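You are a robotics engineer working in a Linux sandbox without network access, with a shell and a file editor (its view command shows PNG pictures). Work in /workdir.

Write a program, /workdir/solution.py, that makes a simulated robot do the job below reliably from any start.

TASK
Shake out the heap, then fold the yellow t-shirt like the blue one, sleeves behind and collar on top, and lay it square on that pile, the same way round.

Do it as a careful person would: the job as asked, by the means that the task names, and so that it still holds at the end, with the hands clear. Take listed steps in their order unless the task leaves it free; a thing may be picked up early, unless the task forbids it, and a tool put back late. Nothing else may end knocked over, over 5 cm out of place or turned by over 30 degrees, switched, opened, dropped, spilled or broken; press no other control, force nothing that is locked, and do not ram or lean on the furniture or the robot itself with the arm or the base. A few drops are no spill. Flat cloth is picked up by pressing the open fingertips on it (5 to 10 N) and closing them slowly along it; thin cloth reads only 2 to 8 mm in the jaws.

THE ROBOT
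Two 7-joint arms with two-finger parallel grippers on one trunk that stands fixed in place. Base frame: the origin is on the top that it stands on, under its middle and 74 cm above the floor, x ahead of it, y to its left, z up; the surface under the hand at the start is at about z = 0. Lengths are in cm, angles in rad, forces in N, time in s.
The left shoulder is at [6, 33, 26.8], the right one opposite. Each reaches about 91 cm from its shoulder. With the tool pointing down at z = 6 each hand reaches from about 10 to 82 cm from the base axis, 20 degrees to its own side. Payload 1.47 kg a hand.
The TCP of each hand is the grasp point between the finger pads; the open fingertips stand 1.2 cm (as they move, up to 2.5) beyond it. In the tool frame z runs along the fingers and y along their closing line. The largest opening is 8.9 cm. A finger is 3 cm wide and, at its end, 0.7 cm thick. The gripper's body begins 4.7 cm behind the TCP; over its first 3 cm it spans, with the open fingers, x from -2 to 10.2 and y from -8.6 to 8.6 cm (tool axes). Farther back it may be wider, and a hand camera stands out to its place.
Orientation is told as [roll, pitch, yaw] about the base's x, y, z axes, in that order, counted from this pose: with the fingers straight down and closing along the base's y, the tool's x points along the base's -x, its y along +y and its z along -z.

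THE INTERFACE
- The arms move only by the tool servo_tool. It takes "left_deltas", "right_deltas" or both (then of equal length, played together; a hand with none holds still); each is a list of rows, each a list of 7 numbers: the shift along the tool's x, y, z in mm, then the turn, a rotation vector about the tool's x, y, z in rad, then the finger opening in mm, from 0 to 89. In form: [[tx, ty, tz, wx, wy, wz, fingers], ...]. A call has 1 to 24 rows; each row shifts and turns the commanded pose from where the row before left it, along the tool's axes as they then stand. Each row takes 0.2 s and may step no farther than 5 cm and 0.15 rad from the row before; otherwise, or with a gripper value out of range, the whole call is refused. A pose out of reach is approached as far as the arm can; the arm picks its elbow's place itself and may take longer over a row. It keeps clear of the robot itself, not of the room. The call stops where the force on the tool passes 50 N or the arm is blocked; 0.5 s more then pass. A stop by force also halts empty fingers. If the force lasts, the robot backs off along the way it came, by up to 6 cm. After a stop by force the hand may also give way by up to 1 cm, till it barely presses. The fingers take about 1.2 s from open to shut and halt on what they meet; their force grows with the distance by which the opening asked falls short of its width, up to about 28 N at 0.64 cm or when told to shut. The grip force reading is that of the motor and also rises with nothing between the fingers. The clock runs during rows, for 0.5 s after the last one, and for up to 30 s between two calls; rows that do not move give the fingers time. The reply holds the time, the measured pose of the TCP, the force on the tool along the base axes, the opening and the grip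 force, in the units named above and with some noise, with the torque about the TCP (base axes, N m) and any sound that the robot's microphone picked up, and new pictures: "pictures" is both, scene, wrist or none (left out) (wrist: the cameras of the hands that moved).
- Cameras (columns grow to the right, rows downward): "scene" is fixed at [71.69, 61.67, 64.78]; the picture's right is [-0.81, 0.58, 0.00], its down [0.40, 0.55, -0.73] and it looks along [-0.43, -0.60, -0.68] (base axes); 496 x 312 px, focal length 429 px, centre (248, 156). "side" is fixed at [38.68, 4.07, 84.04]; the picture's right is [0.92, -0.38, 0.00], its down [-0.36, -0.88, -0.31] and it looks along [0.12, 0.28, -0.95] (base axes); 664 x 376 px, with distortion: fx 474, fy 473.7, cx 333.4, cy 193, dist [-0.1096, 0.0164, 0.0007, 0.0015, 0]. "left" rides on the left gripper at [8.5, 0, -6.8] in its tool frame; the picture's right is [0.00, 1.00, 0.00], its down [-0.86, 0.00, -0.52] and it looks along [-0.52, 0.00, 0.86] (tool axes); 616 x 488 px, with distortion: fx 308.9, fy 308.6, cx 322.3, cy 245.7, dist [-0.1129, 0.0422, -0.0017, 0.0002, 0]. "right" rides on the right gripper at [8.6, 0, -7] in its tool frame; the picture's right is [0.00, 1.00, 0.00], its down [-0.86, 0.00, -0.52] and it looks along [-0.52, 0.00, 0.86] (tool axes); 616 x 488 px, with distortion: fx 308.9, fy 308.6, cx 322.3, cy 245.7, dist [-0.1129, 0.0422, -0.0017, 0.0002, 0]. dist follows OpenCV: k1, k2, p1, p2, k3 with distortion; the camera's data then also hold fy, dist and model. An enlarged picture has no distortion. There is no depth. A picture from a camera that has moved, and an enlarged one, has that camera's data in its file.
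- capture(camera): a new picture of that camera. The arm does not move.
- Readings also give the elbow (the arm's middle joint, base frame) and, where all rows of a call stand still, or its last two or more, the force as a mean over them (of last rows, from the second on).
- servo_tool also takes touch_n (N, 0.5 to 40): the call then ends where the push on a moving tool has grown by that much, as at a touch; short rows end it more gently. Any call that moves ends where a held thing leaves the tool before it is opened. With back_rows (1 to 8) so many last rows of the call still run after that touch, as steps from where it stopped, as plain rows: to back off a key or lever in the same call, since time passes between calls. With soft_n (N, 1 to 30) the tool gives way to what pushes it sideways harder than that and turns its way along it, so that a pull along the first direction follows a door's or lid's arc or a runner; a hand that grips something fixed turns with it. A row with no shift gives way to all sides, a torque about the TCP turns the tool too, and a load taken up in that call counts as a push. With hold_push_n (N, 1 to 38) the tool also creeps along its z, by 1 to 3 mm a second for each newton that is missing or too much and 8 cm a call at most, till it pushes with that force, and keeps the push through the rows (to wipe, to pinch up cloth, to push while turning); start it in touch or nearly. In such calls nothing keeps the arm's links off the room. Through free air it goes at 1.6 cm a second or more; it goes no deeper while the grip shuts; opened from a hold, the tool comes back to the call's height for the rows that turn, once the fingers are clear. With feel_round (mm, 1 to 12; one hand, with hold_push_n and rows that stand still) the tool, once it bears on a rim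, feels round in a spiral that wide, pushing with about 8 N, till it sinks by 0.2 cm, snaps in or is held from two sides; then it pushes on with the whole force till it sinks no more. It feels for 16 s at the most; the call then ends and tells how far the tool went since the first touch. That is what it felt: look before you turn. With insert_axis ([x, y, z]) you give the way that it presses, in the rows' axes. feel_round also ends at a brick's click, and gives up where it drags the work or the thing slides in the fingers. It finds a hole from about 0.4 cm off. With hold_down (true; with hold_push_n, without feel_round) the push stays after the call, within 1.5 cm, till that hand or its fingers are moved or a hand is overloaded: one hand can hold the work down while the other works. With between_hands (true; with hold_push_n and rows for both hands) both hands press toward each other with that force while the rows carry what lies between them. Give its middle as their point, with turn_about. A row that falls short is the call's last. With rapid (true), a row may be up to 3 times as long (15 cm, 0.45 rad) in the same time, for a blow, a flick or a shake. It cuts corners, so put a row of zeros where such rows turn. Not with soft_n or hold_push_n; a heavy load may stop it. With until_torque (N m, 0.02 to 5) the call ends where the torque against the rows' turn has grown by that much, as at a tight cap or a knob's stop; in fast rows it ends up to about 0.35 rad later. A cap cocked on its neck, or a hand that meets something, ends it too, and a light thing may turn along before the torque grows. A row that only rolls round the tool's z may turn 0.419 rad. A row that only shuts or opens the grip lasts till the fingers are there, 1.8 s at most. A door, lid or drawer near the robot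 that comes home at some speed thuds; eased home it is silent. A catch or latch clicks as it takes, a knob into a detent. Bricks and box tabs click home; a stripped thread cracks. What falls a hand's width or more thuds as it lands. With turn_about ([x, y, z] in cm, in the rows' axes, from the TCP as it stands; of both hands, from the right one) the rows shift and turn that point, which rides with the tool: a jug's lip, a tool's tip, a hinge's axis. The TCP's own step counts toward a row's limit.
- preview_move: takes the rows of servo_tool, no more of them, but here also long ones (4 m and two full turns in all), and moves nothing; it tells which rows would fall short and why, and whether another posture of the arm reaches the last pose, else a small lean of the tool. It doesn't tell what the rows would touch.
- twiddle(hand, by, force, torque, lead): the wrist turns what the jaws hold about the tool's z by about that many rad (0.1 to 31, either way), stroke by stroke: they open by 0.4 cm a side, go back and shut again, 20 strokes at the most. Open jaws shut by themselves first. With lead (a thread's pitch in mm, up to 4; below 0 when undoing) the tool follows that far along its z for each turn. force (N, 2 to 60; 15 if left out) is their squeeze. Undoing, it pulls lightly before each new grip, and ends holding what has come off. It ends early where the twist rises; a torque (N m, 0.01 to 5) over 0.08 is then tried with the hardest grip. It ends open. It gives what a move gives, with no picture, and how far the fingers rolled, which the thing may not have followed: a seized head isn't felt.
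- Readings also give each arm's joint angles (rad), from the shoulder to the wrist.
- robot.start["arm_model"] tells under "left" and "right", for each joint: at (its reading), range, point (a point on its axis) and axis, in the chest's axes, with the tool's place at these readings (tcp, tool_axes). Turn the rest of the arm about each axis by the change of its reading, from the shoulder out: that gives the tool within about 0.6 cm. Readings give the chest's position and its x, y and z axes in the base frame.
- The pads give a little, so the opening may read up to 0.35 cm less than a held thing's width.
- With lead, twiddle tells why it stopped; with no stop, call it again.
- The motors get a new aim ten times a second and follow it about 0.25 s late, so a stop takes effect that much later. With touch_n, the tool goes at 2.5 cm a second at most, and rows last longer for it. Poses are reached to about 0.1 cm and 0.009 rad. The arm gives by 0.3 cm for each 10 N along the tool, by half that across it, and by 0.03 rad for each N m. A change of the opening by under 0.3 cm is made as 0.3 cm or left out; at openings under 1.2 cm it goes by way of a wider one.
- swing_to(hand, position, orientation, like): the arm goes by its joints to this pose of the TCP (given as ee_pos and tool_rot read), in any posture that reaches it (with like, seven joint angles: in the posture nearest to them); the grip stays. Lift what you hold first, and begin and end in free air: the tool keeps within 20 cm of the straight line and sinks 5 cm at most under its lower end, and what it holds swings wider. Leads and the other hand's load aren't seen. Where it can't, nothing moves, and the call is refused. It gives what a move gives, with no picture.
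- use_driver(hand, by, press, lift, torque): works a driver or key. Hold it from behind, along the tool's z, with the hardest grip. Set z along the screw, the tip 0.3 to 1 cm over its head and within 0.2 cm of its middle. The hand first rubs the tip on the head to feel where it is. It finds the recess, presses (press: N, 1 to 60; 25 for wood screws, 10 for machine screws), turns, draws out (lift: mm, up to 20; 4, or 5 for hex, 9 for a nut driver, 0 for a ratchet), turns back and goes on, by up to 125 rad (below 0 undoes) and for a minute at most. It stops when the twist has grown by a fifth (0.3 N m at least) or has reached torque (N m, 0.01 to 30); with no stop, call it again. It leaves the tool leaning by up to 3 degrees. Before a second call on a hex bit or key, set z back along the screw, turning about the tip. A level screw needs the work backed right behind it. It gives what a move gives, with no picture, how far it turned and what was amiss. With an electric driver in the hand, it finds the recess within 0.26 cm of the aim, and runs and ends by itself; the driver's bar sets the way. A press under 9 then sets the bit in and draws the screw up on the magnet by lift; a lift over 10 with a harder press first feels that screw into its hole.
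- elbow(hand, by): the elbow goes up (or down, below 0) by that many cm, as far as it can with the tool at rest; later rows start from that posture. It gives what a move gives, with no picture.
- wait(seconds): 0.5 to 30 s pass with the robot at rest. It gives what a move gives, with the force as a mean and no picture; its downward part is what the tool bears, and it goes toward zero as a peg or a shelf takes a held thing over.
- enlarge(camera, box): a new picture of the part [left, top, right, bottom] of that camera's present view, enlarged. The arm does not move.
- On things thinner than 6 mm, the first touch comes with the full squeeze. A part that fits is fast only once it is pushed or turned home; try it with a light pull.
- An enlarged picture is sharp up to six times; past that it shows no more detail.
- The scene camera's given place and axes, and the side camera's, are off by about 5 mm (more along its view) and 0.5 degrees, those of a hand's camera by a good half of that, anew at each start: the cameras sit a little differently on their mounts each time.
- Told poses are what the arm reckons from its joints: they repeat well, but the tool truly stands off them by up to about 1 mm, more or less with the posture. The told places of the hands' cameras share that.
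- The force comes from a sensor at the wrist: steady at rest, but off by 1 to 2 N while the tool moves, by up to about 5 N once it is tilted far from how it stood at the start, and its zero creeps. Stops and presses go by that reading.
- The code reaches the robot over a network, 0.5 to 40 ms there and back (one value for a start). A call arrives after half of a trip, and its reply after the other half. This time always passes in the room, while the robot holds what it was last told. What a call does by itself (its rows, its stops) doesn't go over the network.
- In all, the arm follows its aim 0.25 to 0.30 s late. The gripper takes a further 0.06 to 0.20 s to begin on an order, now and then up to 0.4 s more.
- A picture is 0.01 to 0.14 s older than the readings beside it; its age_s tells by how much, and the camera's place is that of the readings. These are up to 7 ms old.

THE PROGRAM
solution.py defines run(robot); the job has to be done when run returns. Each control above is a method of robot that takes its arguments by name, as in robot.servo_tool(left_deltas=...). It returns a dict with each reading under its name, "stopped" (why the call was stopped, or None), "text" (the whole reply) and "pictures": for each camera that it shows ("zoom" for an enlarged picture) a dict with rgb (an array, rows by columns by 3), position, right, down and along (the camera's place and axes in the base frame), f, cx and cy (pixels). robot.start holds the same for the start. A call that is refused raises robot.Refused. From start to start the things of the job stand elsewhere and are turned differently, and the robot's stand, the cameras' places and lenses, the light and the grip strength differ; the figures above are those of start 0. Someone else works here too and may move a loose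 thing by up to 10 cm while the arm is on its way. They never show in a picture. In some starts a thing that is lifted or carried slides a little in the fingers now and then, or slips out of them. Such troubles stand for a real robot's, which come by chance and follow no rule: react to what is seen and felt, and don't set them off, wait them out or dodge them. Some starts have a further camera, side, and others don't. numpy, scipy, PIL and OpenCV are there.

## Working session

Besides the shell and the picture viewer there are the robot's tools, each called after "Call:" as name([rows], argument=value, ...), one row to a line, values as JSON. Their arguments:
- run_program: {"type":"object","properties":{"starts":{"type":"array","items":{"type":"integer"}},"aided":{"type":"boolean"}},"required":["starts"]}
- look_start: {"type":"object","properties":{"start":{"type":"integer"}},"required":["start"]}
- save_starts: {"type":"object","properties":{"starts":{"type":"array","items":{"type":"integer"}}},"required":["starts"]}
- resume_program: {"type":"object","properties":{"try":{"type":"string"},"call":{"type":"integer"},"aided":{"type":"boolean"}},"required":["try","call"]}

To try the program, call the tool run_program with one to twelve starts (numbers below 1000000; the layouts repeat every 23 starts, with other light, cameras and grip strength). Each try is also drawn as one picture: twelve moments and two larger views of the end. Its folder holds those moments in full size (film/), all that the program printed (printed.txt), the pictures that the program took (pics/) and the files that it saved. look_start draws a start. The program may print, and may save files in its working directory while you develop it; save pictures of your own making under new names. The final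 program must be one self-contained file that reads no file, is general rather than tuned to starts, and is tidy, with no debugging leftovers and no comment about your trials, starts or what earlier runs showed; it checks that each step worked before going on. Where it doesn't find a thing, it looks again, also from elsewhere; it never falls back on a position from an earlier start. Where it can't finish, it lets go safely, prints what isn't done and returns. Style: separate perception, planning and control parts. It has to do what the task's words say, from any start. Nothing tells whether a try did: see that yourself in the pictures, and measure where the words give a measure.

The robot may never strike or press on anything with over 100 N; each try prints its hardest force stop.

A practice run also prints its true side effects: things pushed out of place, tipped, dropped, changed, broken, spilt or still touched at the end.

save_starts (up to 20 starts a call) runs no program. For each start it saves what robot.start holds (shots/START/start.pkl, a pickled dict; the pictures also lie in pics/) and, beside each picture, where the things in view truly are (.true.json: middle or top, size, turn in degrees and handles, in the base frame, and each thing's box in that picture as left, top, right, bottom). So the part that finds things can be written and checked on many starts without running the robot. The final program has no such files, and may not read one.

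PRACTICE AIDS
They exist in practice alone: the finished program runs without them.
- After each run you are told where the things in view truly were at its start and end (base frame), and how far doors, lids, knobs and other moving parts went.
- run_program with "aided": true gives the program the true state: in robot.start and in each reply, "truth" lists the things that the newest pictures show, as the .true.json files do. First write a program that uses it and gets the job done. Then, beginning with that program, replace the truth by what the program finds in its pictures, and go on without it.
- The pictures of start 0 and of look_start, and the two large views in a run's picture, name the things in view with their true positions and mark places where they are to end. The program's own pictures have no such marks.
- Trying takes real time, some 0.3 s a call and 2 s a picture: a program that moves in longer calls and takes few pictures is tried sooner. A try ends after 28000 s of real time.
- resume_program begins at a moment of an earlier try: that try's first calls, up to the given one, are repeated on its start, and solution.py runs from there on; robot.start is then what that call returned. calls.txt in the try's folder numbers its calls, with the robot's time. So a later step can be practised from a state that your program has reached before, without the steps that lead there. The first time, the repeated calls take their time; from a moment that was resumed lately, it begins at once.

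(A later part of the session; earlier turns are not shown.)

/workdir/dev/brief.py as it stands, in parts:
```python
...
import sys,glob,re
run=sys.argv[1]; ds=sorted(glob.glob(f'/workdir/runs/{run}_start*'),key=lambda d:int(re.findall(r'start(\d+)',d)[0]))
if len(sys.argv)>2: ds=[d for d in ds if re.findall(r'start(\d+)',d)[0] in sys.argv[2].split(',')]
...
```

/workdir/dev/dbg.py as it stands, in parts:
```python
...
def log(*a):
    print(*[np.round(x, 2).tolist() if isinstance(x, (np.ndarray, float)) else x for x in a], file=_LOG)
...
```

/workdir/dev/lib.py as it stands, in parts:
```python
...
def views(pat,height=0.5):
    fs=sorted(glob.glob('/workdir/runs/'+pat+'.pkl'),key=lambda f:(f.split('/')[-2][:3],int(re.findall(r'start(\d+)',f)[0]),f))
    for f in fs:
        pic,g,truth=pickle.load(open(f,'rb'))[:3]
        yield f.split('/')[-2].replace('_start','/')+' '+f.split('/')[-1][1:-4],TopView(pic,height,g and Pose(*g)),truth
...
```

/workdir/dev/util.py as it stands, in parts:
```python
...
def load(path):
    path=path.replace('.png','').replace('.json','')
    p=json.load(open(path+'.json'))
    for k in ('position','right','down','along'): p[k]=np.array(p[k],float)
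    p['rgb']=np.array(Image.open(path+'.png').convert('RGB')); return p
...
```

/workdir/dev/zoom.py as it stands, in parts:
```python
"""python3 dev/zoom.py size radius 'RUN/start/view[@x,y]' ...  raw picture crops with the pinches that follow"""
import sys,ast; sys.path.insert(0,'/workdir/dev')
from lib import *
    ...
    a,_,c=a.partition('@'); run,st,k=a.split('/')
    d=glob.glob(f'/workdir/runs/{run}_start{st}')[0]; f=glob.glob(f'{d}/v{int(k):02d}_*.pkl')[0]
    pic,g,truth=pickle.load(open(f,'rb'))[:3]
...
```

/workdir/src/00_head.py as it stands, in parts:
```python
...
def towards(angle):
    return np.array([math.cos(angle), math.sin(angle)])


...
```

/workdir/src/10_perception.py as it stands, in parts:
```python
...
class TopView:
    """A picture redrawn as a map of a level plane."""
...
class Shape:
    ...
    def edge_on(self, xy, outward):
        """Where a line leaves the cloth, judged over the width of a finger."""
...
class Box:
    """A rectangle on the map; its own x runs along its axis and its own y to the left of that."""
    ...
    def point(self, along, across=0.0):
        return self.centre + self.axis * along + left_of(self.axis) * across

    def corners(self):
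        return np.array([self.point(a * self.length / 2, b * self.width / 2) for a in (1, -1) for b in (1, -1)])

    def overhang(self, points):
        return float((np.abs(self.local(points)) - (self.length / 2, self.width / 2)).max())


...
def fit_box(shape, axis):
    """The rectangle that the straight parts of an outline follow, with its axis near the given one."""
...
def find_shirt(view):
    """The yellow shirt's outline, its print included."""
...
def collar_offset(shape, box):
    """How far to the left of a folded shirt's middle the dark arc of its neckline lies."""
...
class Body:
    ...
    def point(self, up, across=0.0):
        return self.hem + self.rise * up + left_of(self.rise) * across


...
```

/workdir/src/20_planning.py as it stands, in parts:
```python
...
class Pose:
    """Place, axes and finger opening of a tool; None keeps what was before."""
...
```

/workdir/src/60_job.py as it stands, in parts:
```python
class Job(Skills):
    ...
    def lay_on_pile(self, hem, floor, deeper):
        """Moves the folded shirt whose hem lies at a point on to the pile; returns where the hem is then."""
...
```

View /workdir/view/a.png

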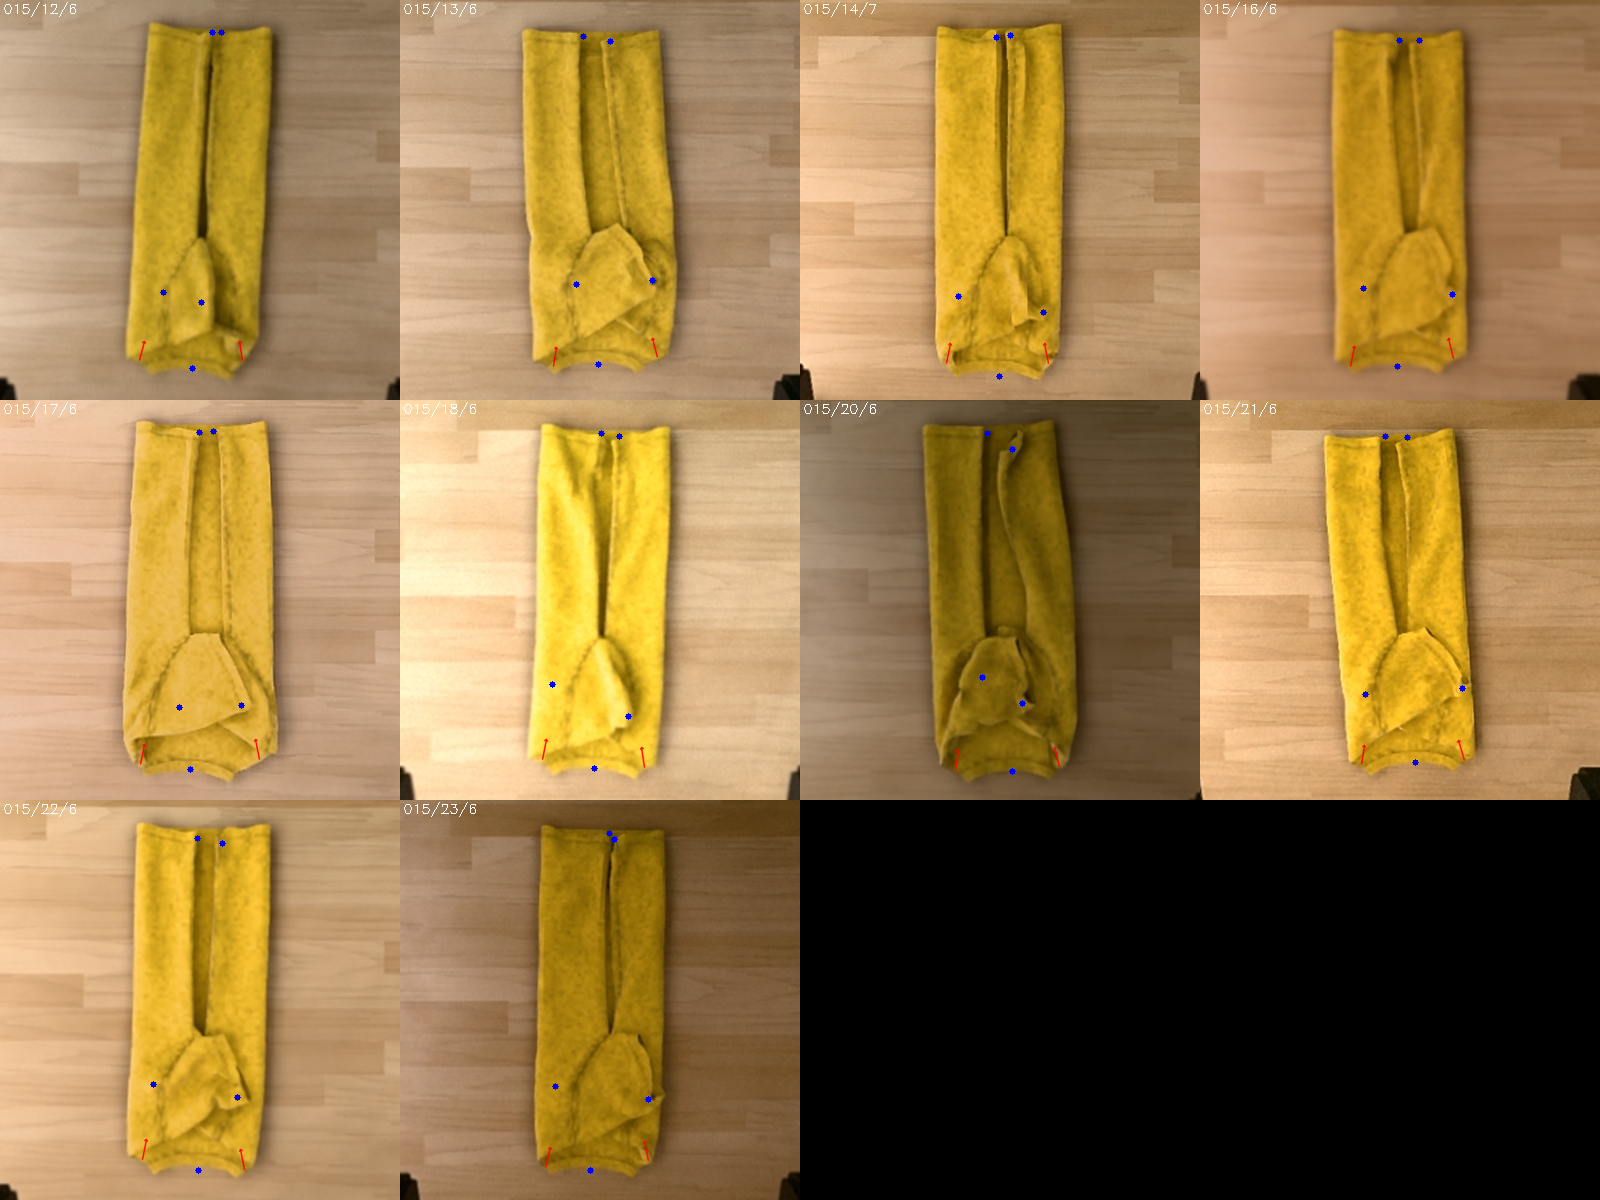

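```bash
cd /workdir && for s in 12 13 14 16 17 18 20 21 22 23; do echo $s; sed -n '/== carry/,/== look/p' runs/015_start$s/log.txt | sed '/== look/q' | grep "^#" | grep -v pic | sed 's/ F [-0-9.,]*//g; s/ w=[0-9]*//; s/ g [0-9]*//g; s/servo //' | grep -v hold_push | cut -c1-200 | head -5 ; done; sed -n '/== carry/,/== look/p' runs/015_start21/log.txt | grep '!' | cut -c1-300
```

```text
12
#75 24  t=184.5 l p 57.3,5.6,3.3 w 5.81 q 0.4,0.6,0.0,1.9,0.5,0.6,-1.6 | r p 56.6,-7.7,3.0 w 5.97 q -0.2,0.8,0.8,1.8,-0.6,0.8,2.5 
#77 24  t=193.6 l p 34.1,-31.7,27.0 w 0.61 q 0.8,0.6,0.3,1.3,0.3,0.9,-0.6 | r p 35.5,-45.1,27.3 w 0.49 q -0.8,-0.4,0.5,2.3,-0.1,1.4,1.2 
#78 6  t=196.3 l p 22.2,-38.0,27.4 w 0.61 q 0.9,0.7,0.4,1.2,0.5,1.0,-0.5 | r p 23.7,-51.1,27.4 w 0.49 q -0.8,-0.6,0.4,2.5,-0.3,1.6,1.1 
#79 14  t=199.7 l p 37.1,-37.0,8.7 w 0.61 q 1.0,0.9,0.1,1.3,0.2,0.5,-0.6 | r p 38.6,-50.2,8.7 w 0.46 q -0.9,-0.1,0.5,2.7,-0.5,0.5,1.5 
#80 1  t=200.9 l p 37.2,-37.0,8.7 w 1.79 q 1.0,0.9,0.1,1.3,0.2,0.5,-0.5 | r p 38.6,-50.2,8.7 w 1.67 q -0.9,-0.1,0.5,2.7,-0.5,0.5,1.5 
13
#72 23  t=184.0 l p 57.6,7.7,3.3 w 6.08 q 0.4,0.6,-0.0,1.9,0.5,0.6,-1.5 | r p 58.7,-5.8,3.2 w 5.80 q -0.2,0.9,0.8,1.7,-0.7,0.9,2.4 
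#74 3  t=188.8 r p 56.3,-5.9,3.5 w 0.56 q -0.2,0.8,0.8,1.8,-0.7,0.8,2.4 
#75 24  t=194.2 l p 33.4,-32.5,25.9 w 0.68 q 0.9,0.6,0.2,1.2,0.4,1.0,-0.7 | r p 32.7,-46.1,26.4 w 0.52 q -2.0,0.9,2.2,2.3,-0.8,1.9,2.0 
#76 5  t=195.8 l p 22.2,-35.1,26.9 w 0.64 q 0.9,0.6,0.4,1.3,0.5,1.0,-0.7 | r p 21.8,-48.2,26.6 w 0.52 q -2.2,1.0,2.3,2.4,-0.7,2.2,2.0 
#77 14  t=199.1 l p 36.7,-35.3,8.2 w 0.64 q 1.0,0.9,0.1,1.3,0.3,0.5,-0.7 | r p 36.3,-49.0,8.1 w 0.48 q -2.1,1.0,1.8,2.7,-1.4,1.4,2.2 
14
#91 22  t=205.1 l p 58.2,14.2,3.3 w 5.89 q 0.3,0.5,0.0,2.0,0.5,0.6,-1.7 | r p 57.9,0.7,3.2 w 5.81 q 0.1,0.8,0.5,1.6,-0.5,0.9,2.4 
#93 24  t=212.9 l p 28.2,-23.5,25.6 w 0.49 q 0.7,0.2,0.4,1.9,0.5,0.8,-0.7 | r p 29.3,-37.0,26.6 w 0.49 q -0.2,-0.7,0.3,2.5,-0.1,1.5,1.5 
#94 5  t=214.5 l p 17.2,-27.3,26.4 w 0.46 q 0.7,0.3,0.6,1.8,0.7,0.8,-0.7 | r p 18.1,-40.6,26.3 w 0.49 q -0.3,-0.9,0.2,2.6,-0.2,1.8,1.3 
#95 14  t=217.8 l p 30.4,-26.2,8.5 w 0.46 q 1.0,0.5,0.2,2.0,0.3,0.2,-0.7 | r p 32.1,-39.4,8.2 w 0.53 q -0.3,-0.5,0.3,3.0,-0.3,0.6,1.6 
#96 1  t=218.9 l p 30.4,-26.1,8.3 w 1.63 q 1.0,0.5,0.2,2.0,0.3,0.2,-0.6 | r p 32.2,-39.4,8.1 w 1.71 q -0.4,-0.5,0.3,3.0,-0.3,0.6,1.7 
16
#71 23  t=191.9 l p 58.3,5.7,3.0 w 6.96 q 0.4,0.6,0.0,1.9,0.4,0.6,-1.5 | r p 58.6,-7.5,2.9 w 6.88 q -2.0,-0.8,2.3,1.7,0.8,0.9,1.5 
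#73 24  t=199.3 l p 31.8,-33.9,25.4 w 0.68 q 0.9,0.6,0.3,1.3,0.3,0.9,-0.5 | r p 33.1,-47.2,25.0 w 0.64 q -0.9,-0.6,0.6,2.5,-0.1,1.3,1.1 
#74 5  t=200.8 l p 21.4,-37.5,25.6 w 0.68 q 0.9,0.7,0.4,1.3,0.5,0.9,-0.5 | r p 22.6,-50.8,25.6 w 0.64 q -0.9,-0.7,0.5,2.6,-0.3,1.5,1.0 
#75 13  t=204.0 l p 34.7,-36.5,8.3 w 0.64 q 1.1,0.9,0.1,1.4,0.2,0.4,-0.5 | r p 36.0,-49.6,8.2 w 0.64 q -1.0,-0.3,0.6,2.8,-0.3,0.4,1.3 
#76 1  t=205.2 l p 34.7,-36.5,8.3 w 1.85 q 1.1,0.9,0.1,1.4,0.2,0.4,-0.5 | r p 36.0,-49.6,8.2 w 1.85 q -1.0,-0.3,0.6,2.8,-0.3,0.4,1.3 
17
#70 22  t=169.2 l p 58.4,7.6,3.5 w 5.80 q 0.1,0.6,0.3,1.9,0.2,0.6,-1.4 | r p 57.5,-8.7,3.2 w 5.80 q -0.2,0.8,0.8,1.8,-0.6,0.8,2.4 
#72 1  t=173.8 l p 55.8,7.4,3.3 w 1.56 q 0.1,0.5,0.3,2.0,0.2,0.5,-1.4 | r p 54.9,-8.4,3.4 w 1.77 q -0.3,0.7,0.8,1.9,-0.6,0.8,2.4 
#73 6  t=175.6 l p 58.9,7.3,9.5 w 3.36 q 0.1,0.5,0.3,1.8,0.2,0.7,-1.4 | r p 58.0,-8.6,9.6 w 3.36 q -0.3,0.7,0.8,1.8,-0.5,0.9,2.4 
#74 19  t=180.8 l p 45.4,-0.9,27.1 w 8.88 q 0.1,0.0,0.7,2.0,-0.2,1.0,0.9 | r p 31.1,-38.0,28.2 w 8.83 q -2.1,1.3,2.4,2.5,-0.7,1.8,0.7 
#75 elbow 0 {'hand': 'left', 'by': 30.0} t=181.7 l p 45.3,-0.9,27.1 w 8.88 q 0.1,0.0,0.7,2.0,-0.2,1.0,0.9 
18
#82 23  t=199.5 l p 56.9,6.2,3.3 w 6.46 q 0.2,0.6,0.2,1.9,0.3,0.6,-1.4 | r p 57.0,-7.5,3.0 w 6.27 q 0.2,0.6,0.3,1.8,-0.2,0.7,2.2 
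#84 24  t=208.1 l p 31.6,-33.8,26.6 w 0.64 q 0.7,0.6,0.5,1.4,0.2,0.8,-0.7 | r p 30.6,-47.2,26.6 w 0.67 q -0.2,-0.5,-0.1,2.4,-0.3,1.4,1.4 
#85 7  t=210.3 l p 18.6,-41.8,26.9 w 0.61 q 0.9,0.9,0.6,1.0,0.3,1.0,-0.5 | r p 17.7,-55.1,26.9 w 0.64 q -0.4,-0.6,-0.2,2.5,-0.6,1.6,1.2 
#86 14  t=214.9 l p 33.0,-42.8,8.3 w 0.51 q 1.0,1.2,0.3,0.9,-0.0,0.7,-0.5 | r p 32.2,-56.0,8.4 w 0.64 q -0.4,-0.2,-0.3,2.8,-0.7,0.5,1.6 
#87 1  t=216.1 l p 33.0,-42.8,8.3 w 1.73 q 1.0,1.2,0.3,0.9,-0.0,0.7,-0.5 | r p 32.2,-55.9,8.4 w 1.82 q -0.4,-0.2,-0.3,2.8,-0.7,0.5,1.6 
20
#70 23  t=179.8 l p 58.1,8.4,3.3 w 5.80 q 0.3,0.6,0.1,1.9,0.4,0.6,-1.4 | r p 59.9,-5.5,2.9 w 6.28 q -2.1,-0.9,2.3,1.6,0.8,1.0,1.5 
#72 24  t=187.8 l p 35.0,-31.5,26.6 w 0.60 q 0.8,0.6,0.4,1.3,0.3,1.0,-0.6 | r p 35.8,-45.3,27.1 w 0.48 q -0.9,-0.5,0.6,2.3,-0.1,1.4,1.2 
#73 6  t=189.6 l p 23.1,-37.5,27.3 w 0.60 q 0.9,0.8,0.5,1.1,0.4,1.1,-0.5 | r p 23.7,-51.3,27.1 w 0.48 q -1.0,-0.6,0.5,2.4,-0.3,1.5,1.0 
#74 14  t=193.0 l p 37.9,-36.9,8.5 w 0.60 q 1.0,0.9,0.2,1.2,0.2,0.5,-0.6 | r p 38.5,-50.8,8.6 w 0.48 q -1.1,-0.2,0.7,2.7,-0.4,0.5,1.5 
#75 1  t=194.1 l p 37.8,-36.9,8.4 w 1.80 q 1.0,0.9,0.2,1.2,0.2,0.5,-0.6 | r p 38.5,-50.8,8.6 w 1.68 q -1.1,-0.2,0.7,2.7,-0.4,0.5,1.5 
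21
#79 23  t=203.5 l p 55.2,7.4,3.3 w 5.78 q 0.1,0.5,0.3,2.0,0.2,0.5,-1.3 | r p 56.2,-6.1,3.0 w 6.60 q -0.2,0.8,0.8,1.8,-0.7,0.8,2.4 
#81 24  t=211.7 l p 30.9,-32.8,26.2 w 0.63 q 0.6,0.6,0.6,1.4,0.2,0.8,-0.7 | r p 28.9,-46.2,26.4 w 0.73 q -2.1,1.1,2.3,2.4,-0.7,2.0,2.2 
#82 7  t=214.5 l p 19.8,-39.3,26.6 w 0.63 q 0.9,0.9,0.7,1.0,0.2,1.1,-0.6 | r p 16.0,-52.2,26.4 w 0.73 q -2.4,1.1,2.3,2.4,-0.7,2.3,2.0 
#83 14  t=217.9 l p 32.9,-42.7,8.4 w 0.63 q 1.0,1.2,0.4,0.8,-0.1,0.7,-0.7 | r p 29.7,-55.5,8.3 w 0.69 q -2.4,1.3,1.8,2.7,-1.5,1.6,2.2 
#84 1  t=219.1 l p 32.9,-42.7,8.3 w 1.85 q 1.0,1.2,0.4,0.8,-0.1,0.7,-0.7 | r p 29.8,-55.6,8.3 w 1.88 q -2.4,1.3,1.8,2.7,-1.5,1.6,2.2 
22
#75 24  t=189.3 l p 60.7,7.3,3.5 w 7.04 q 0.4,0.6,-0.0,1.8,0.5,0.7,-1.6 | r p 60.3,-6.0,3.1 w 7.21 q 0.1,0.7,0.4,1.7,-0.3,0.8,2.2 
#76 1  t=190.1 l p 60.7,7.3,3.1 w 7.04 q 0.4,0.7,-0.0,1.7,0.5,0.7,-1.6 | r p 60.4,-6.0,2.8 w 7.21 q 0.1,0.7,0.4,1.6,-0.3,0.8,2.2 
#78 24  t=198.7 l p 35.9,-31.1,26.2 w 0.68 q 0.9,0.6,0.2,1.3,0.4,1.0,-0.8 | r p 34.8,-44.5,26.3 w 0.56 q -0.4,-0.4,0.1,2.3,-0.2,1.4,1.5 
#79 6  t=200.7 l p 24.1,-36.1,26.7 w 0.64 q 0.9,0.8,0.4,1.0,0.5,1.2,-0.7 | r p 23.1,-49.3,26.6 w 0.52 q -0.4,-0.5,0.1,2.5,-0.4,1.7,1.3 
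#80 14  t=204.8 l p 38.5,-37.2,8.4 w 0.64 q 1.0,1.0,0.1,1.1,0.3,0.6,-0.8 | r p 37.3,-50.4,8.4 w 0.52 q -0.5,-0.1,0.1,2.7,-0.5,0.5,1.7 
23
#71 23  t=174.8 l p 57.4,5.5,3.2 w 6.14 q 0.4,0.6,0.1,1.9,0.4,0.6,-1.5 | r p 56.9,-7.8,3.1 w 5.79 q -2.0,-0.8,2.3,1.8,0.8,0.9,1.5 
#73 24  t=182.7 l p 31.6,-33.2,25.7 w 0.58 q 0.8,0.6,0.4,1.4,0.3,0.8,-0.8 | r p 29.8,-46.7,25.7 w 0.70 q -0.9,-0.6,0.5,2.4,-0.1,1.4,1.2 
#74 7  t=184.6 l p 19.3,-40.1,26.3 w 0.58 q 0.9,0.9,0.5,1.0,0.4,1.1,-0.6 | r p 17.1,-53.4,26.0 w 0.70 q -1.0,-0.7,0.4,2.6,-0.3,1.5,1.0 
#75 14  t=188.0 l p 33.4,-42.5,8.1 w 0.58 q 1.1,1.1,0.2,0.9,0.1,0.7,-0.7 | r p 31.1,-55.5,8.0 w 0.67 q -1.0,-0.2,0.4,2.8,-0.4,0.5,1.5 
#76 1  t=190.1 l p 33.4,-42.5,7.9 w 1.76 q 1.1,1.1,0.2,0.9,0.1,0.7,-0.7 | r p 31.1,-55.5,8.1 w 1.89 q -1.0,-0.2,0.4,2.8,-0.4,0.5,1.4 
     ! left hand out of reach, approached as far as the arm can: row 7 (row 7: the arm would meet the other arm; short by 0.8 cm and 0.035 rad)
     ! right hand out of reach, approached as far as the arm can: row 1
```

View /workdir/runs/015_start21/film.png

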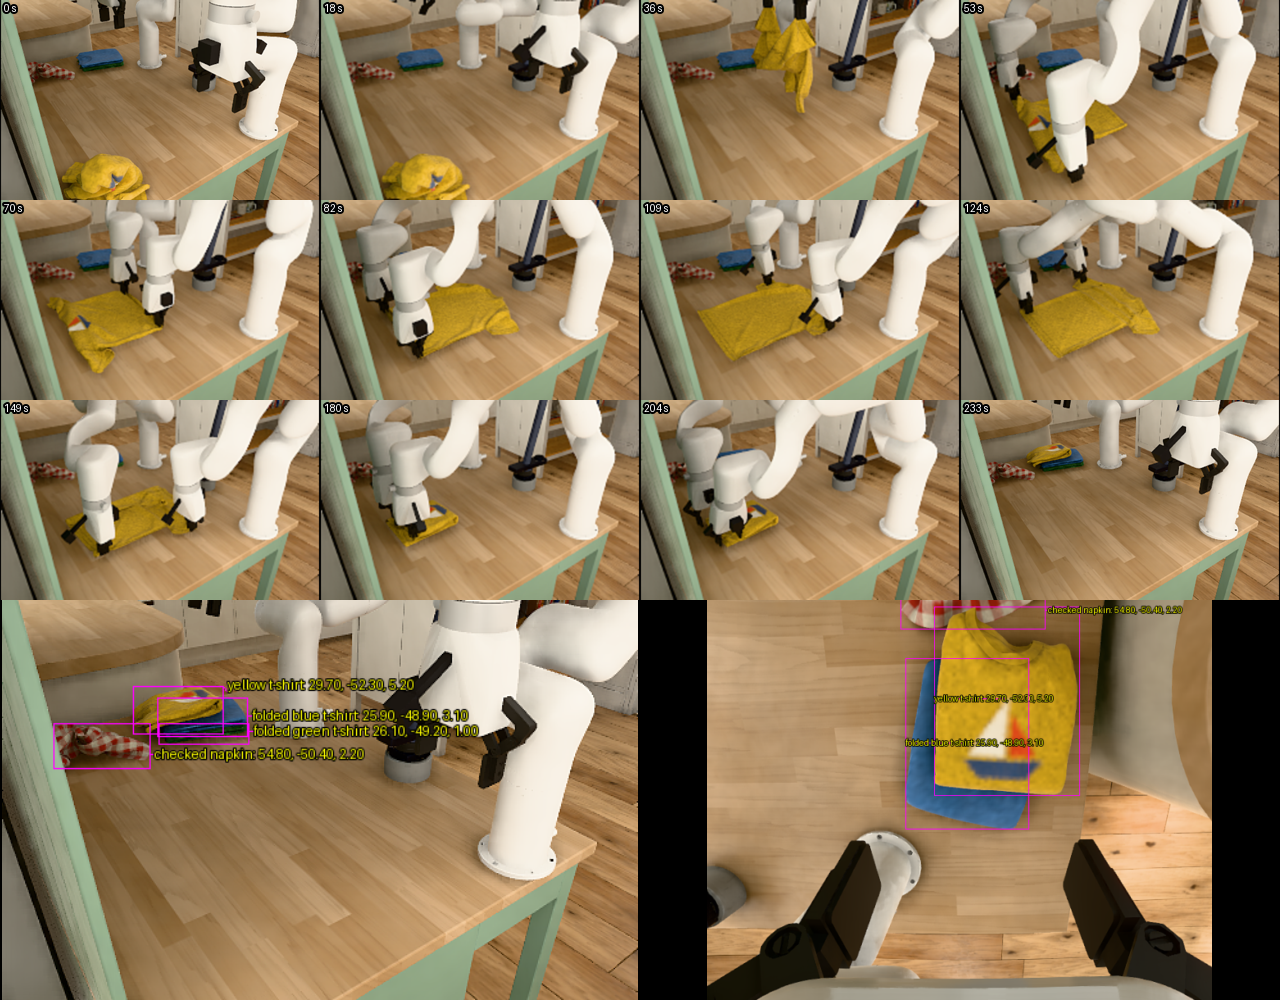

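```bash
cd /workdir && sed -n '/== carry/,/== look/p' runs/015_start21/log.txt | sed '/== look/q' | cut -c1-250; echo; sed -n '/== carry/,/== look/p' runs/015_start23/log.txt | sed '/== look/q' | cut -c1-250 | tail -9; sed -n 84,86p runs/015_start21/calls.txt | cut -c1-900
```

```text
== carry
== pinch left [56.45, 6.75] [-1.0, -0.05] facing -1.52
== pinch right [57.8, -6.0] [-1.0, -0.05] facing -1.52
#79 servo 23  t=203.5 w=1320 l p 55.2,7.4,3.3 F 0.0,-0.4,1.0 w 5.78 g 0 q 0.1,0.5,0.3,2.0,0.2,0.5,-1.3 | r p 56.2,-6.1,3.0 F 0.2,0.0,1.4 w 6.60 g 0 q -0.2,0.8,0.8,1.8,-0.7,0.8,2.4 
#80 servo 7 {'hold_push_n': 7.0} t=206.1 w=1369 l p 52.6,7.0,3.4 F 2.1,-1.1,8.0 w 0.73 g 19 q 0.1,0.5,0.3,2.1,0.3,0.4,-1.3 | r p 53.1,-6.1,3.3 F 0.0,0.4,8.1 w 0.76 g 24 q -0.3,0.7,0.8,1.9,-0.7,0.8,2.5 
#81 servo 24  t=211.7 w=1457 l p 30.9,-32.8,26.2 F -0.1,-0.6,-0.1 w 0.63 g 17 q 0.6,0.6,0.6,1.4,0.2,0.8,-0.7 | r p 28.9,-46.2,26.4 F 0.2,-0.4,0.0 w 0.73 g 22 q -2.1,1.1,2.3,2.4,-0.7,2.0,2.2 
#82 servo 7  t=214.5 w=1491 l p 19.8,-39.3,26.6 F -0.1,-0.4,-0.4 w 0.63 g 17 q 0.9,0.9,0.7,1.0,0.2,1.1,-0.6 | r p 16.0,-52.2,26.4 F 0.3,0.1,-0.2 w 0.73 g 23 q -2.4,1.1,2.3,2.4,-0.7,2.3,2.0 
     ! left hand out of reach, approached as far as the arm can: row 7 (row 7: the arm would meet the other arm; short by 0.8 cm and 0.035 rad)
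#83 servo 14  t=217.9 w=1540 l p 32.9,-42.7,8.4 F -0.9,-0.4,1.7 w 0.63 g 16 q 1.0,1.2,0.4,0.8,-0.1,0.7,-0.7 | r p 29.7,-55.5,8.3 F -0.3,-0.3,2.2 w 0.69 g 22 q -2.4,1.3,1.8,2.7,-1.5,1.6,2.2 
#84 servo 1  t=219.1 w=1556 l p 32.9,-42.7,8.3 F 0.2,-0.3,0.6 w 1.85 g 0 q 1.0,1.2,0.4,0.8,-0.1,0.7,-0.7 | r p 29.8,-55.6,8.3 F 0.3,-0.3,0.6 w 1.88 g 0 q -2.4,1.3,1.8,2.7,-1.5,1.6,2.2 
#85 servo 8  t=221.3 w=1581 l p 38.0,-43.6,15.3 F 0.2,0.0,-0.5 w 3.43 g 0 q 0.9,1.1,0.4,0.9,-0.1,0.6,-0.7 | r p 35.1,-56.8,15.0 F 0.0,-0.3,0.0 w 3.40 g 0 q -2.2,1.3,1.9,2.5,-1.4,1.7,2.2 
#86 servo 24  t=227.5 w=1598 l p 31.5,35.7,27.5 F 0.2,-0.1,0.3 w 8.88 g 0 q 0.1,-0.8,-0.2,2.6,-0.1,1.4,0.0 | r p 24.2,-45.2,28.1 F 0.4,-0.5,-0.1 w 8.88 g 0 q -2.2,1.8,2.6,2.6,-0.8,2.1,0.6 
#87 servo 1  t=228.3 w=1600 l p 31.0,38.0,28.2 F 0.0,-0.5,0.0 w 8.88 g 0 q 0.1,-0.8,-0.2,2.5,-0.2,1.4,-0.0 | r p 22.6,-48.7,29.1 F 0.0,0.0,0.1 w 8.88 g 0 q -2.3,1.8,2.6,2.6,-0.8,2.0,0.4 
#88 elbow 0 {'hand': 'right', 'by': 30.0} t=229.8 w=1602 r p 22.7,-48.7,29.1 F 0.1,-0.5,0.1 w 8.88 g 0 q -3.1,1.4,2.6,2.7,-0.5,1.5,-0.2 
     ! right hand out of reach, approached as far as the arm can: row 1
#89 pic right [[39.7, -51.5, 2.9], [38.0, -55.6, 1.9], [32.3, -46.5, 5.6], [27.9, -55.4, 5.0]] [39.4, -52.2, 2.9] 0.24
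== look 8 top 8.5 area 307.8 print 43.8 w 17.97 l 16.92 m 6.79 rise [0.13, 0.99] hem [28.89, -60.44]

#75 servo 14  t=188.0 w=1440 l p 33.4,-42.5,8.1 F -0.8,0.0,2.0 w 0.58 g 21 q 1.1,1.1,0.2,0.9,0.1,0.7,-0.7 | r p 31.1,-55.5,8.0 F -3.4,0.2,5.3 w 0.67 g 22 q -1.0,-0.2,0.4,2.8,-0.4,0.5,1.5 
#76 servo 1  t=190.1 w=1470 l p 33.4,-42.5,7.9 F 0.3,-0.2,0.7 w 1.76 g 0 q 1.1,1.1,0.2,0.9,0.1,0.7,-0.7 | r p 31.1,-55.5,8.1 F -0.1,-0.1,0.2 w 1.89 g 0 q -1.0,-0.2,0.4,2.8,-0.4,0.5,1.4 
#77 servo 8  t=192.4 w=1498 l p 38.6,-43.2,15.1 F 0.3,-0.2,0.3 w 3.36 g 0 q 1.1,1.1,0.2,0.8,0.1,0.7,-0.7 | r p 36.4,-56.2,14.5 F 0.0,-0.2,-0.3 w 3.36 g 0 q -1.0,-0.3,0.4,2.6,-0.3,0.7,1.4 
#78 servo 24  t=197.8 w=1507 l p 31.5,35.7,27.4 F 0.3,-0.4,0.3 w 8.83 g 0 q 0.4,-0.9,-0.4,2.5,-0.3,1.4,0.2 | r p 24.7,-45.5,28.0 F -0.2,-0.7,-0.9 w 8.90 g 0 q -0.3,-1.2,-0.3,2.7,-0.2,1.4,-0.4 
#79 servo 1  t=198.5 w=1509 l p 31.0,38.1,28.1 F 0.3,-0.3,0.3 w 8.83 g 0 q 0.4,-0.9,-0.4,2.5,-0.3,1.5,0.1 | r p 23.3,-49.2,29.0 F -0.2,-0.6,-0.9 w 8.90 g 0 q -0.3,-1.2,-0.4,2.7,-0.2,1.4,-0.5 
#80 elbow 0 {'hand': 'left', 'by': 30.0} t=199.6 w=1511 l p 31.0,38.0,28.1 F 0.2,-0.1,0.4 w 8.83 g 0 q 0.1,-0.8,-0.2,2.5,-0.1,1.4,-0.0 
     ! left hand out of reach, approached as far as the arm can: row 1
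#81 pic right [[34.6, -50.5, 4.6], [34.3, -52.2, 4.5], [28.8, -44.2, 6.2], [21.3, -47.9, 5.0]] [37.4, -49.9, 4.3] 0.24
== look 8 top 8.5 area 341.24 print 43.0 w 20.82 l 16.4 m 4.56 rise [0.04, 1.0] hem [26.74, -57.71]
84 219.1 s servo_tool
85 221.3 s servo_tool
86 227.5 s servo_tool
```

```bash
cd /workdir && python3 dev/zoom.py 400 17 015/12/9 015/13/8 015/14/9 015/16/9 015/17/9 015/18/8 015/20/10 015/21/8 015/22/8 015/23/8 015/21/7 015/16/7
```

```text
(no output)
```

View /workdir/view/a.png

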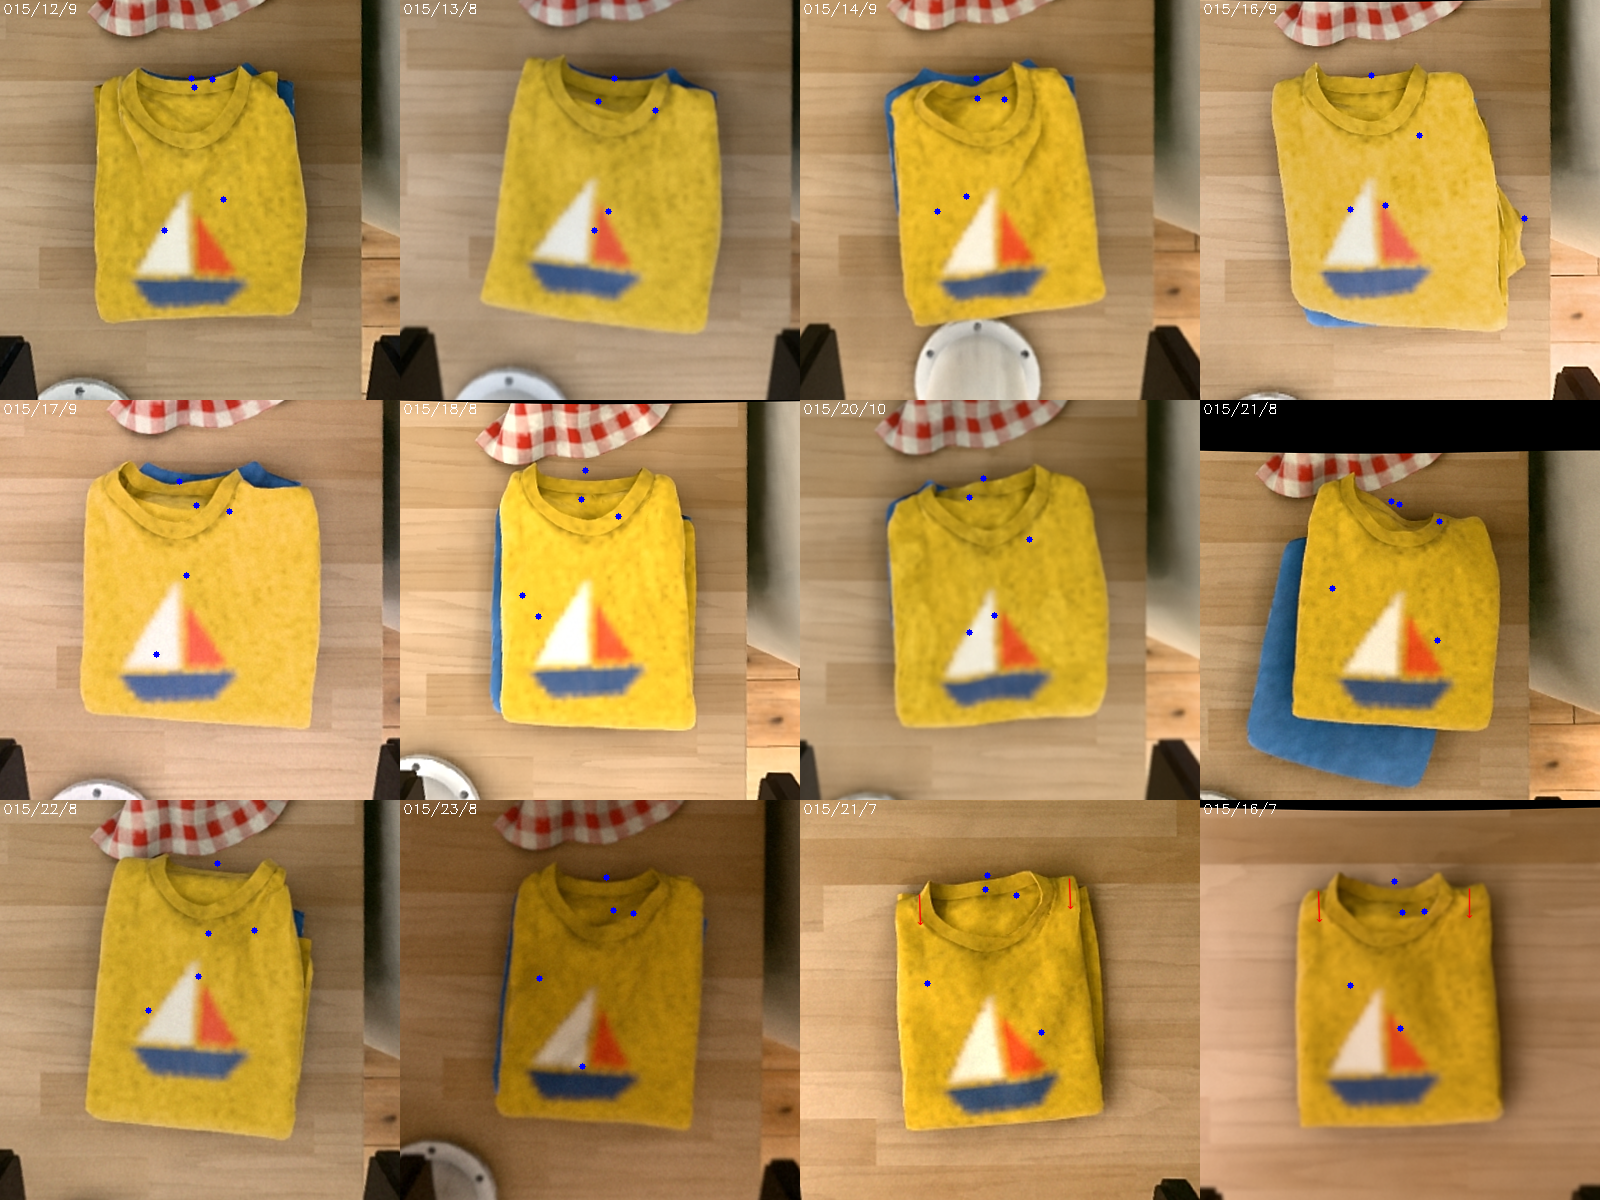

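```bash
cd /workdir && python3 dev/zoom.py 320 32 015/14/11 015/14/12 015/14/13 015/19/3 015/19/4 015/22/10 015/22/11 015/22/12 015/15/3 015/15/2 015/18/10 015/18/11 015/18/12 015/14/1 015/14/2; for s in 14 18 22; do tail -n 400 runs/015_start$s/log.txt | grep -E "^== (look|spread_by|fetch)|^#" | awk '/^#/{t=$0; next} {match(t,/t=[0-9.]+/); print substr(t,RSTART,RLENGTH), $0}' | tail -11 | cut -c1-150; done; grep -A16 "^final laid" runs/015_start20/log.txt | sed 's/ q [-0-9.,]*//g' | cut -c1-120
```

```text
 == look 10 top 8.4 area 405.08 print 48.24 w 22.75 l 18.11 m 3.49 rise [-0.17, 0.99] hem [26.42, -43.21]
 == fetch
 == spread_by_tail
 == look 11 top 4.9 area 792.28 print 1.96 w 38.66 l 21.98 m 6.04 rise [0.96, 0.26] hem [39.99, -1.41]
 == spread_by_apex
 == spread_by_tail
 == look 12 top 2.0 area 1062.16 print 0.0 w 31.59 l 42.84 m 12.84 rise [0.28, -0.96] hem [41.4, 23.07]
 == spread_by_apex
 == spread_by_tips
 == look 13 top 2.2 area 1063.4 print 0.0 w 31.91 l 30.52 m 0.23 rise [1.0, -0.01] hem [28.36, 9.01]
 == spread_by_hem
 == fetch
 == spread_by_tail
 == look 10 top 4.5 area 842.8 print 0.0 w 25.27 l 40.07 m 5.81 rise [0.55, -0.83] hem [44.14, 12.52]
 == spread_by_apex
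 == spread_by_tail
 == look 11 top 3.4 area 559.64 print 0.0 w 25.03 l 21.87 m 15.2 rise [0.77, 0.64] hem [45.02, -7.29]
 == spread_by_apex
 == spread_by_tail
 == look 12 top 3.7 area 708.28 print 0.0 w 25.81 l 29.08 m 5.43 rise [-0.01, -1.0] hem [45.84, 17.15]
 == spread_by_apex
 == spread_by_tail
 == look 9 top 7.8 area 478.6 print 54.72 w 24.77 l 19.82 m 3.16 rise [0.07, 1.0] hem [32.64, -54.23]
 == fetch
 == spread_by_tail
 == look 10 top 4.6 area 815.0 print 6.6 w 32.46 l 27.18 m 10.11 rise [0.83, 0.56] hem [44.22, -15.1]
 == spread_by_apex
 == spread_by_tail
 == look 11 top 2.0 area 1021.84 print 0.0 w 30.62 l 42.5 m 12.43 rise [0.28, -0.96] hem [43.62, 15.52]
 == spread_by_apex
 == spread_by_tips
 == look 12 top 2.2 area 1050.88 print 0.0 w 31.2 l 30.23 m 0.44 rise [1.0, -0.0] hem [29.4, 2.02]
 == spread_by_hem
final laid [0.26, -1.07] 0.03 20.42 17.77 oh 0.81 mis 1.85 collar 0.8 [] [31.6, -45.8, 5.6] 8.1
#79 servo 8  t=203.9 w=1486 r p 25.0,-50.2,7.8 F -0.4,0.4,1.4 w 5.52 g 1 
#80 servo 2  t=204.9 w=1495 r p 25.0,-50.3,12.6 F 0.1,0.3,-0.1 w 5.48 g 0 
#81 servo 5  t=206.6 w=1508 r p 24.8,-42.7,8.0 F 0.3,0.4,0.5 w 5.48 g 0 
#82 servo 2  t=207.6 w=1517 r p 24.7,-42.6,12.7 F 0.0,0.3,-0.4 w 5.48 g 0 
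#83 servo 6  t=209.3 w=1524 r p 30.6,-50.0,7.8 F -0.2,0.3,1.0 w 5.48 g 1 
#84 servo 2  t=210.4 w=1535 r p 30.4,-49.9,12.4 F -0.3,0.3,-0.5 w 5.48 g 0 
#85 servo 5  t=212.1 w=1546 r p 30.1,-42.4,7.8 F 0.3,0.6,1.5 w 5.48 g 0 
#86 servo 2  t=213.1 w=1555 r p 30.0,-42.4,12.5 F 0.0,0.4,-0.3 w 5.48 g 0 
#87 servo 6  t=214.8 w=1561 r p 36.1,-49.7,7.8 F -0.5,0.5,1.1 w 5.52 g 0 
#88 servo 2  t=215.8 w=1569 r p 35.9,-49.6,12.6 F -0.2,0.3,-0.3 w 5.48 g 0 
#89 servo 5  t=217.3 w=1577 r p 35.6,-42.0,7.8 F -0.4,0.4,0.7 w 5.48 g 0 
#90 servo 2  t=218.3 w=1585 r p 35.5,-42.0,12.5 F -0.2,0.3,-0.5 w 5.48 g 0 
#91 servo 6  t=220.1 w=1592 r p 41.1,-49.4,7.7 F -0.1,0.6,-0.5 w 5.48 g 0 
#92 servo 2  t=221.0 w=1600 r p 40.9,-49.2,12.6 F -0.4,0.3,-0.8 w 5.48 g 0 
#93 servo 5  t=222.6 w=1609 r p 40.6,-41.8,7.8 F -0.1,0.8,0.1 w 5.48 g 0 
#94 servo 2  t=223.5 w=1617 r p 40.4,-41.7,12.5 F -0.5,0.9,0.0 w 5.48 g 0 
```

View /workdir/view/a.png

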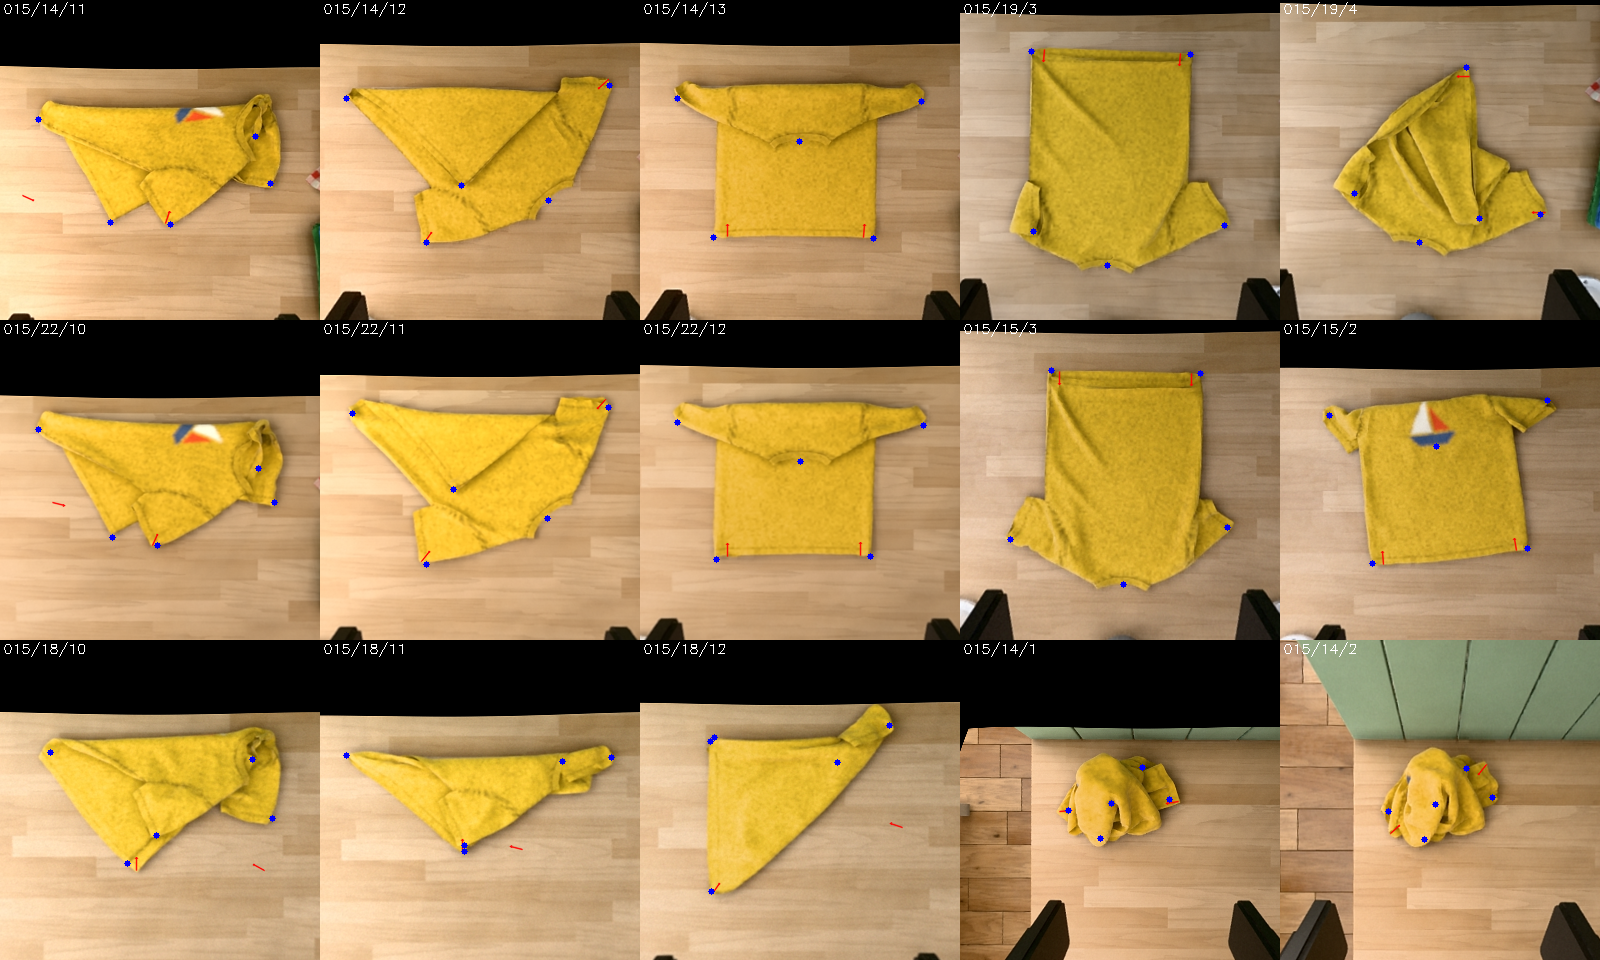

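```bash
cd /workdir && cat > /tmp/pk.py <<'EOF'
import sys; sys.path.insert(0,'/workdir/dev')
from lib import *
import ast
for run in sys.argv[1:]:
  for d in sorted(glob.glob(f'/workdir/runs/{run}_start*'),key=lambda d:int(re.findall(r'start(\d+)',d)[0])):
    L=open(d+'/log.txt').read()
    m=re.search(r'== fold_in_half 0.0.*?== look (\d+) .*?== lay_on_pile.*?== look (\d+) ',L,re.S)
    if not m: continue
    pl=re.findall(r'pile (\[.*?\]) (\[.*?\]) (\S+) (\S+)',L)[-1]
    pile=Box(np.array(ast.literal_eval(pl[0])),np.array(ast.literal_eval(pl[1])),float(pl[2]),float(pl[3]))
    def sh(k,h):
        pic,g,truth=pickle.load(open(glob.glob(f'{d}/v{int(k):02d}_*.pkl')[0],'rb'))[:3]
        return find_shirt(TopView(pic,h,Pose(*g))),truth
    s,_=sh(m[1],1.0); strip=fit_box(s,towards(0)); hem=strip.point(strip.length/2)
    p,t=sh(m[2],2.0); pk=fit_box(p,towards(0))
    over=[(p.edge_on(pk.point(0,k*6.4),pk.axis)-hem)@pk.axis for k in (1,-1)]
    rnd=max(np.linalg.norm(p.outline-c,axis=1).min() for c in pk.corners())
    print(d.split('/')[-1],'strip %.1f x %.1f oh %.1f'%(strip.length,strip.width,strip.overhang(s.outline)),'| packet %.1f x %.1f oh %.1f round %.1f collar %.1f print %.0f'%(pk.length,pk.width,pk.overhang(p.outline),rnd,collar_offset(p,pk),p.printed),'over %.1f %.1f'%tuple(over),'neck-hem %.1f'%((np.array(t['neck'][:2])-hem)@pk.axis) if t else '','pile %.1f x %.1f'%(pile.length,pile.width))
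EOF
python3 /tmp/pk.py 012 015
```

```text
015_start12 strip 42.8 x 15.8 oh 0.4 | packet 20.4 x 15.9 oh 0.4 round 0.9 collar 1.8 print 37 over -0.5 0.2 neck-hem -0.5 pile 20.5 x 17.1
015_start13 strip 41.7 x 17.4 oh 0.7 | packet 20.8 x 17.4 oh 0.8 round 1.7 collar 0.8 print 43 over 0.3 -0.1 neck-hem 1.1 pile 21.0 x 17.4
015_start14 strip 43.1 x 15.4 oh 0.5 | packet 19.8 x 15.8 oh 0.6 round 0.7 collar -0.4 print 40 over 0.1 -0.2 neck-hem 0.4 pile 20.2 x 16.9
015_start16 strip 41.5 x 16.0 oh 0.4 | packet 20.2 x 16.4 oh 0.7 round 1.3 collar 0.6 print 43 over 1.1 1.0 neck-hem 1.8 pile 21.1 x 17.5
015_start17 strip 43.3 x 17.7 oh 0.7 | packet 21.4 x 19.3 oh 0.4 round 2.1 collar 1.8 print 43 over 0.9 -0.5 neck-hem 1.1 pile 21.0 x 17.3
015_start18 strip 42.7 x 15.9 oh 0.3 | packet 20.6 x 16.2 oh 0.4 round 1.2 collar -0.2 print 42 over 0.7 0.5 neck-hem 1.2 pile 20.6 x 16.9
015_start20 strip 43.5 x 17.3 oh 0.6 | packet 20.5 x 18.1 oh 0.4 round 1.6 collar 0.0 print 45 over -0.1 0.4 neck-hem -0.4 pile 20.4 x 16.9
015_start21 strip 41.4 x 16.1 oh 0.6 | packet 20.4 x 16.7 oh 0.5 round 1.5 collar 1.0 print 41 over 0.0 0.8 neck-hem 1.4 pile 20.7 x 17.2
015_start22 strip 42.6 x 16.4 oh 0.6 | packet 21.1 x 16.3 oh 0.4 round 1.5 collar -0.4 print 44 over 1.3 1.4 neck-hem 0.9 pile 20.9 x 17.3
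015_start23 strip 42.4 x 15.4 oh 0.5 | packet 19.9 x 15.6 oh 0.8 round 0.7 collar -0.2 print 39 over 0.4 -0.4 neck-hem 0.3 pile 20.7 x 17.1
```

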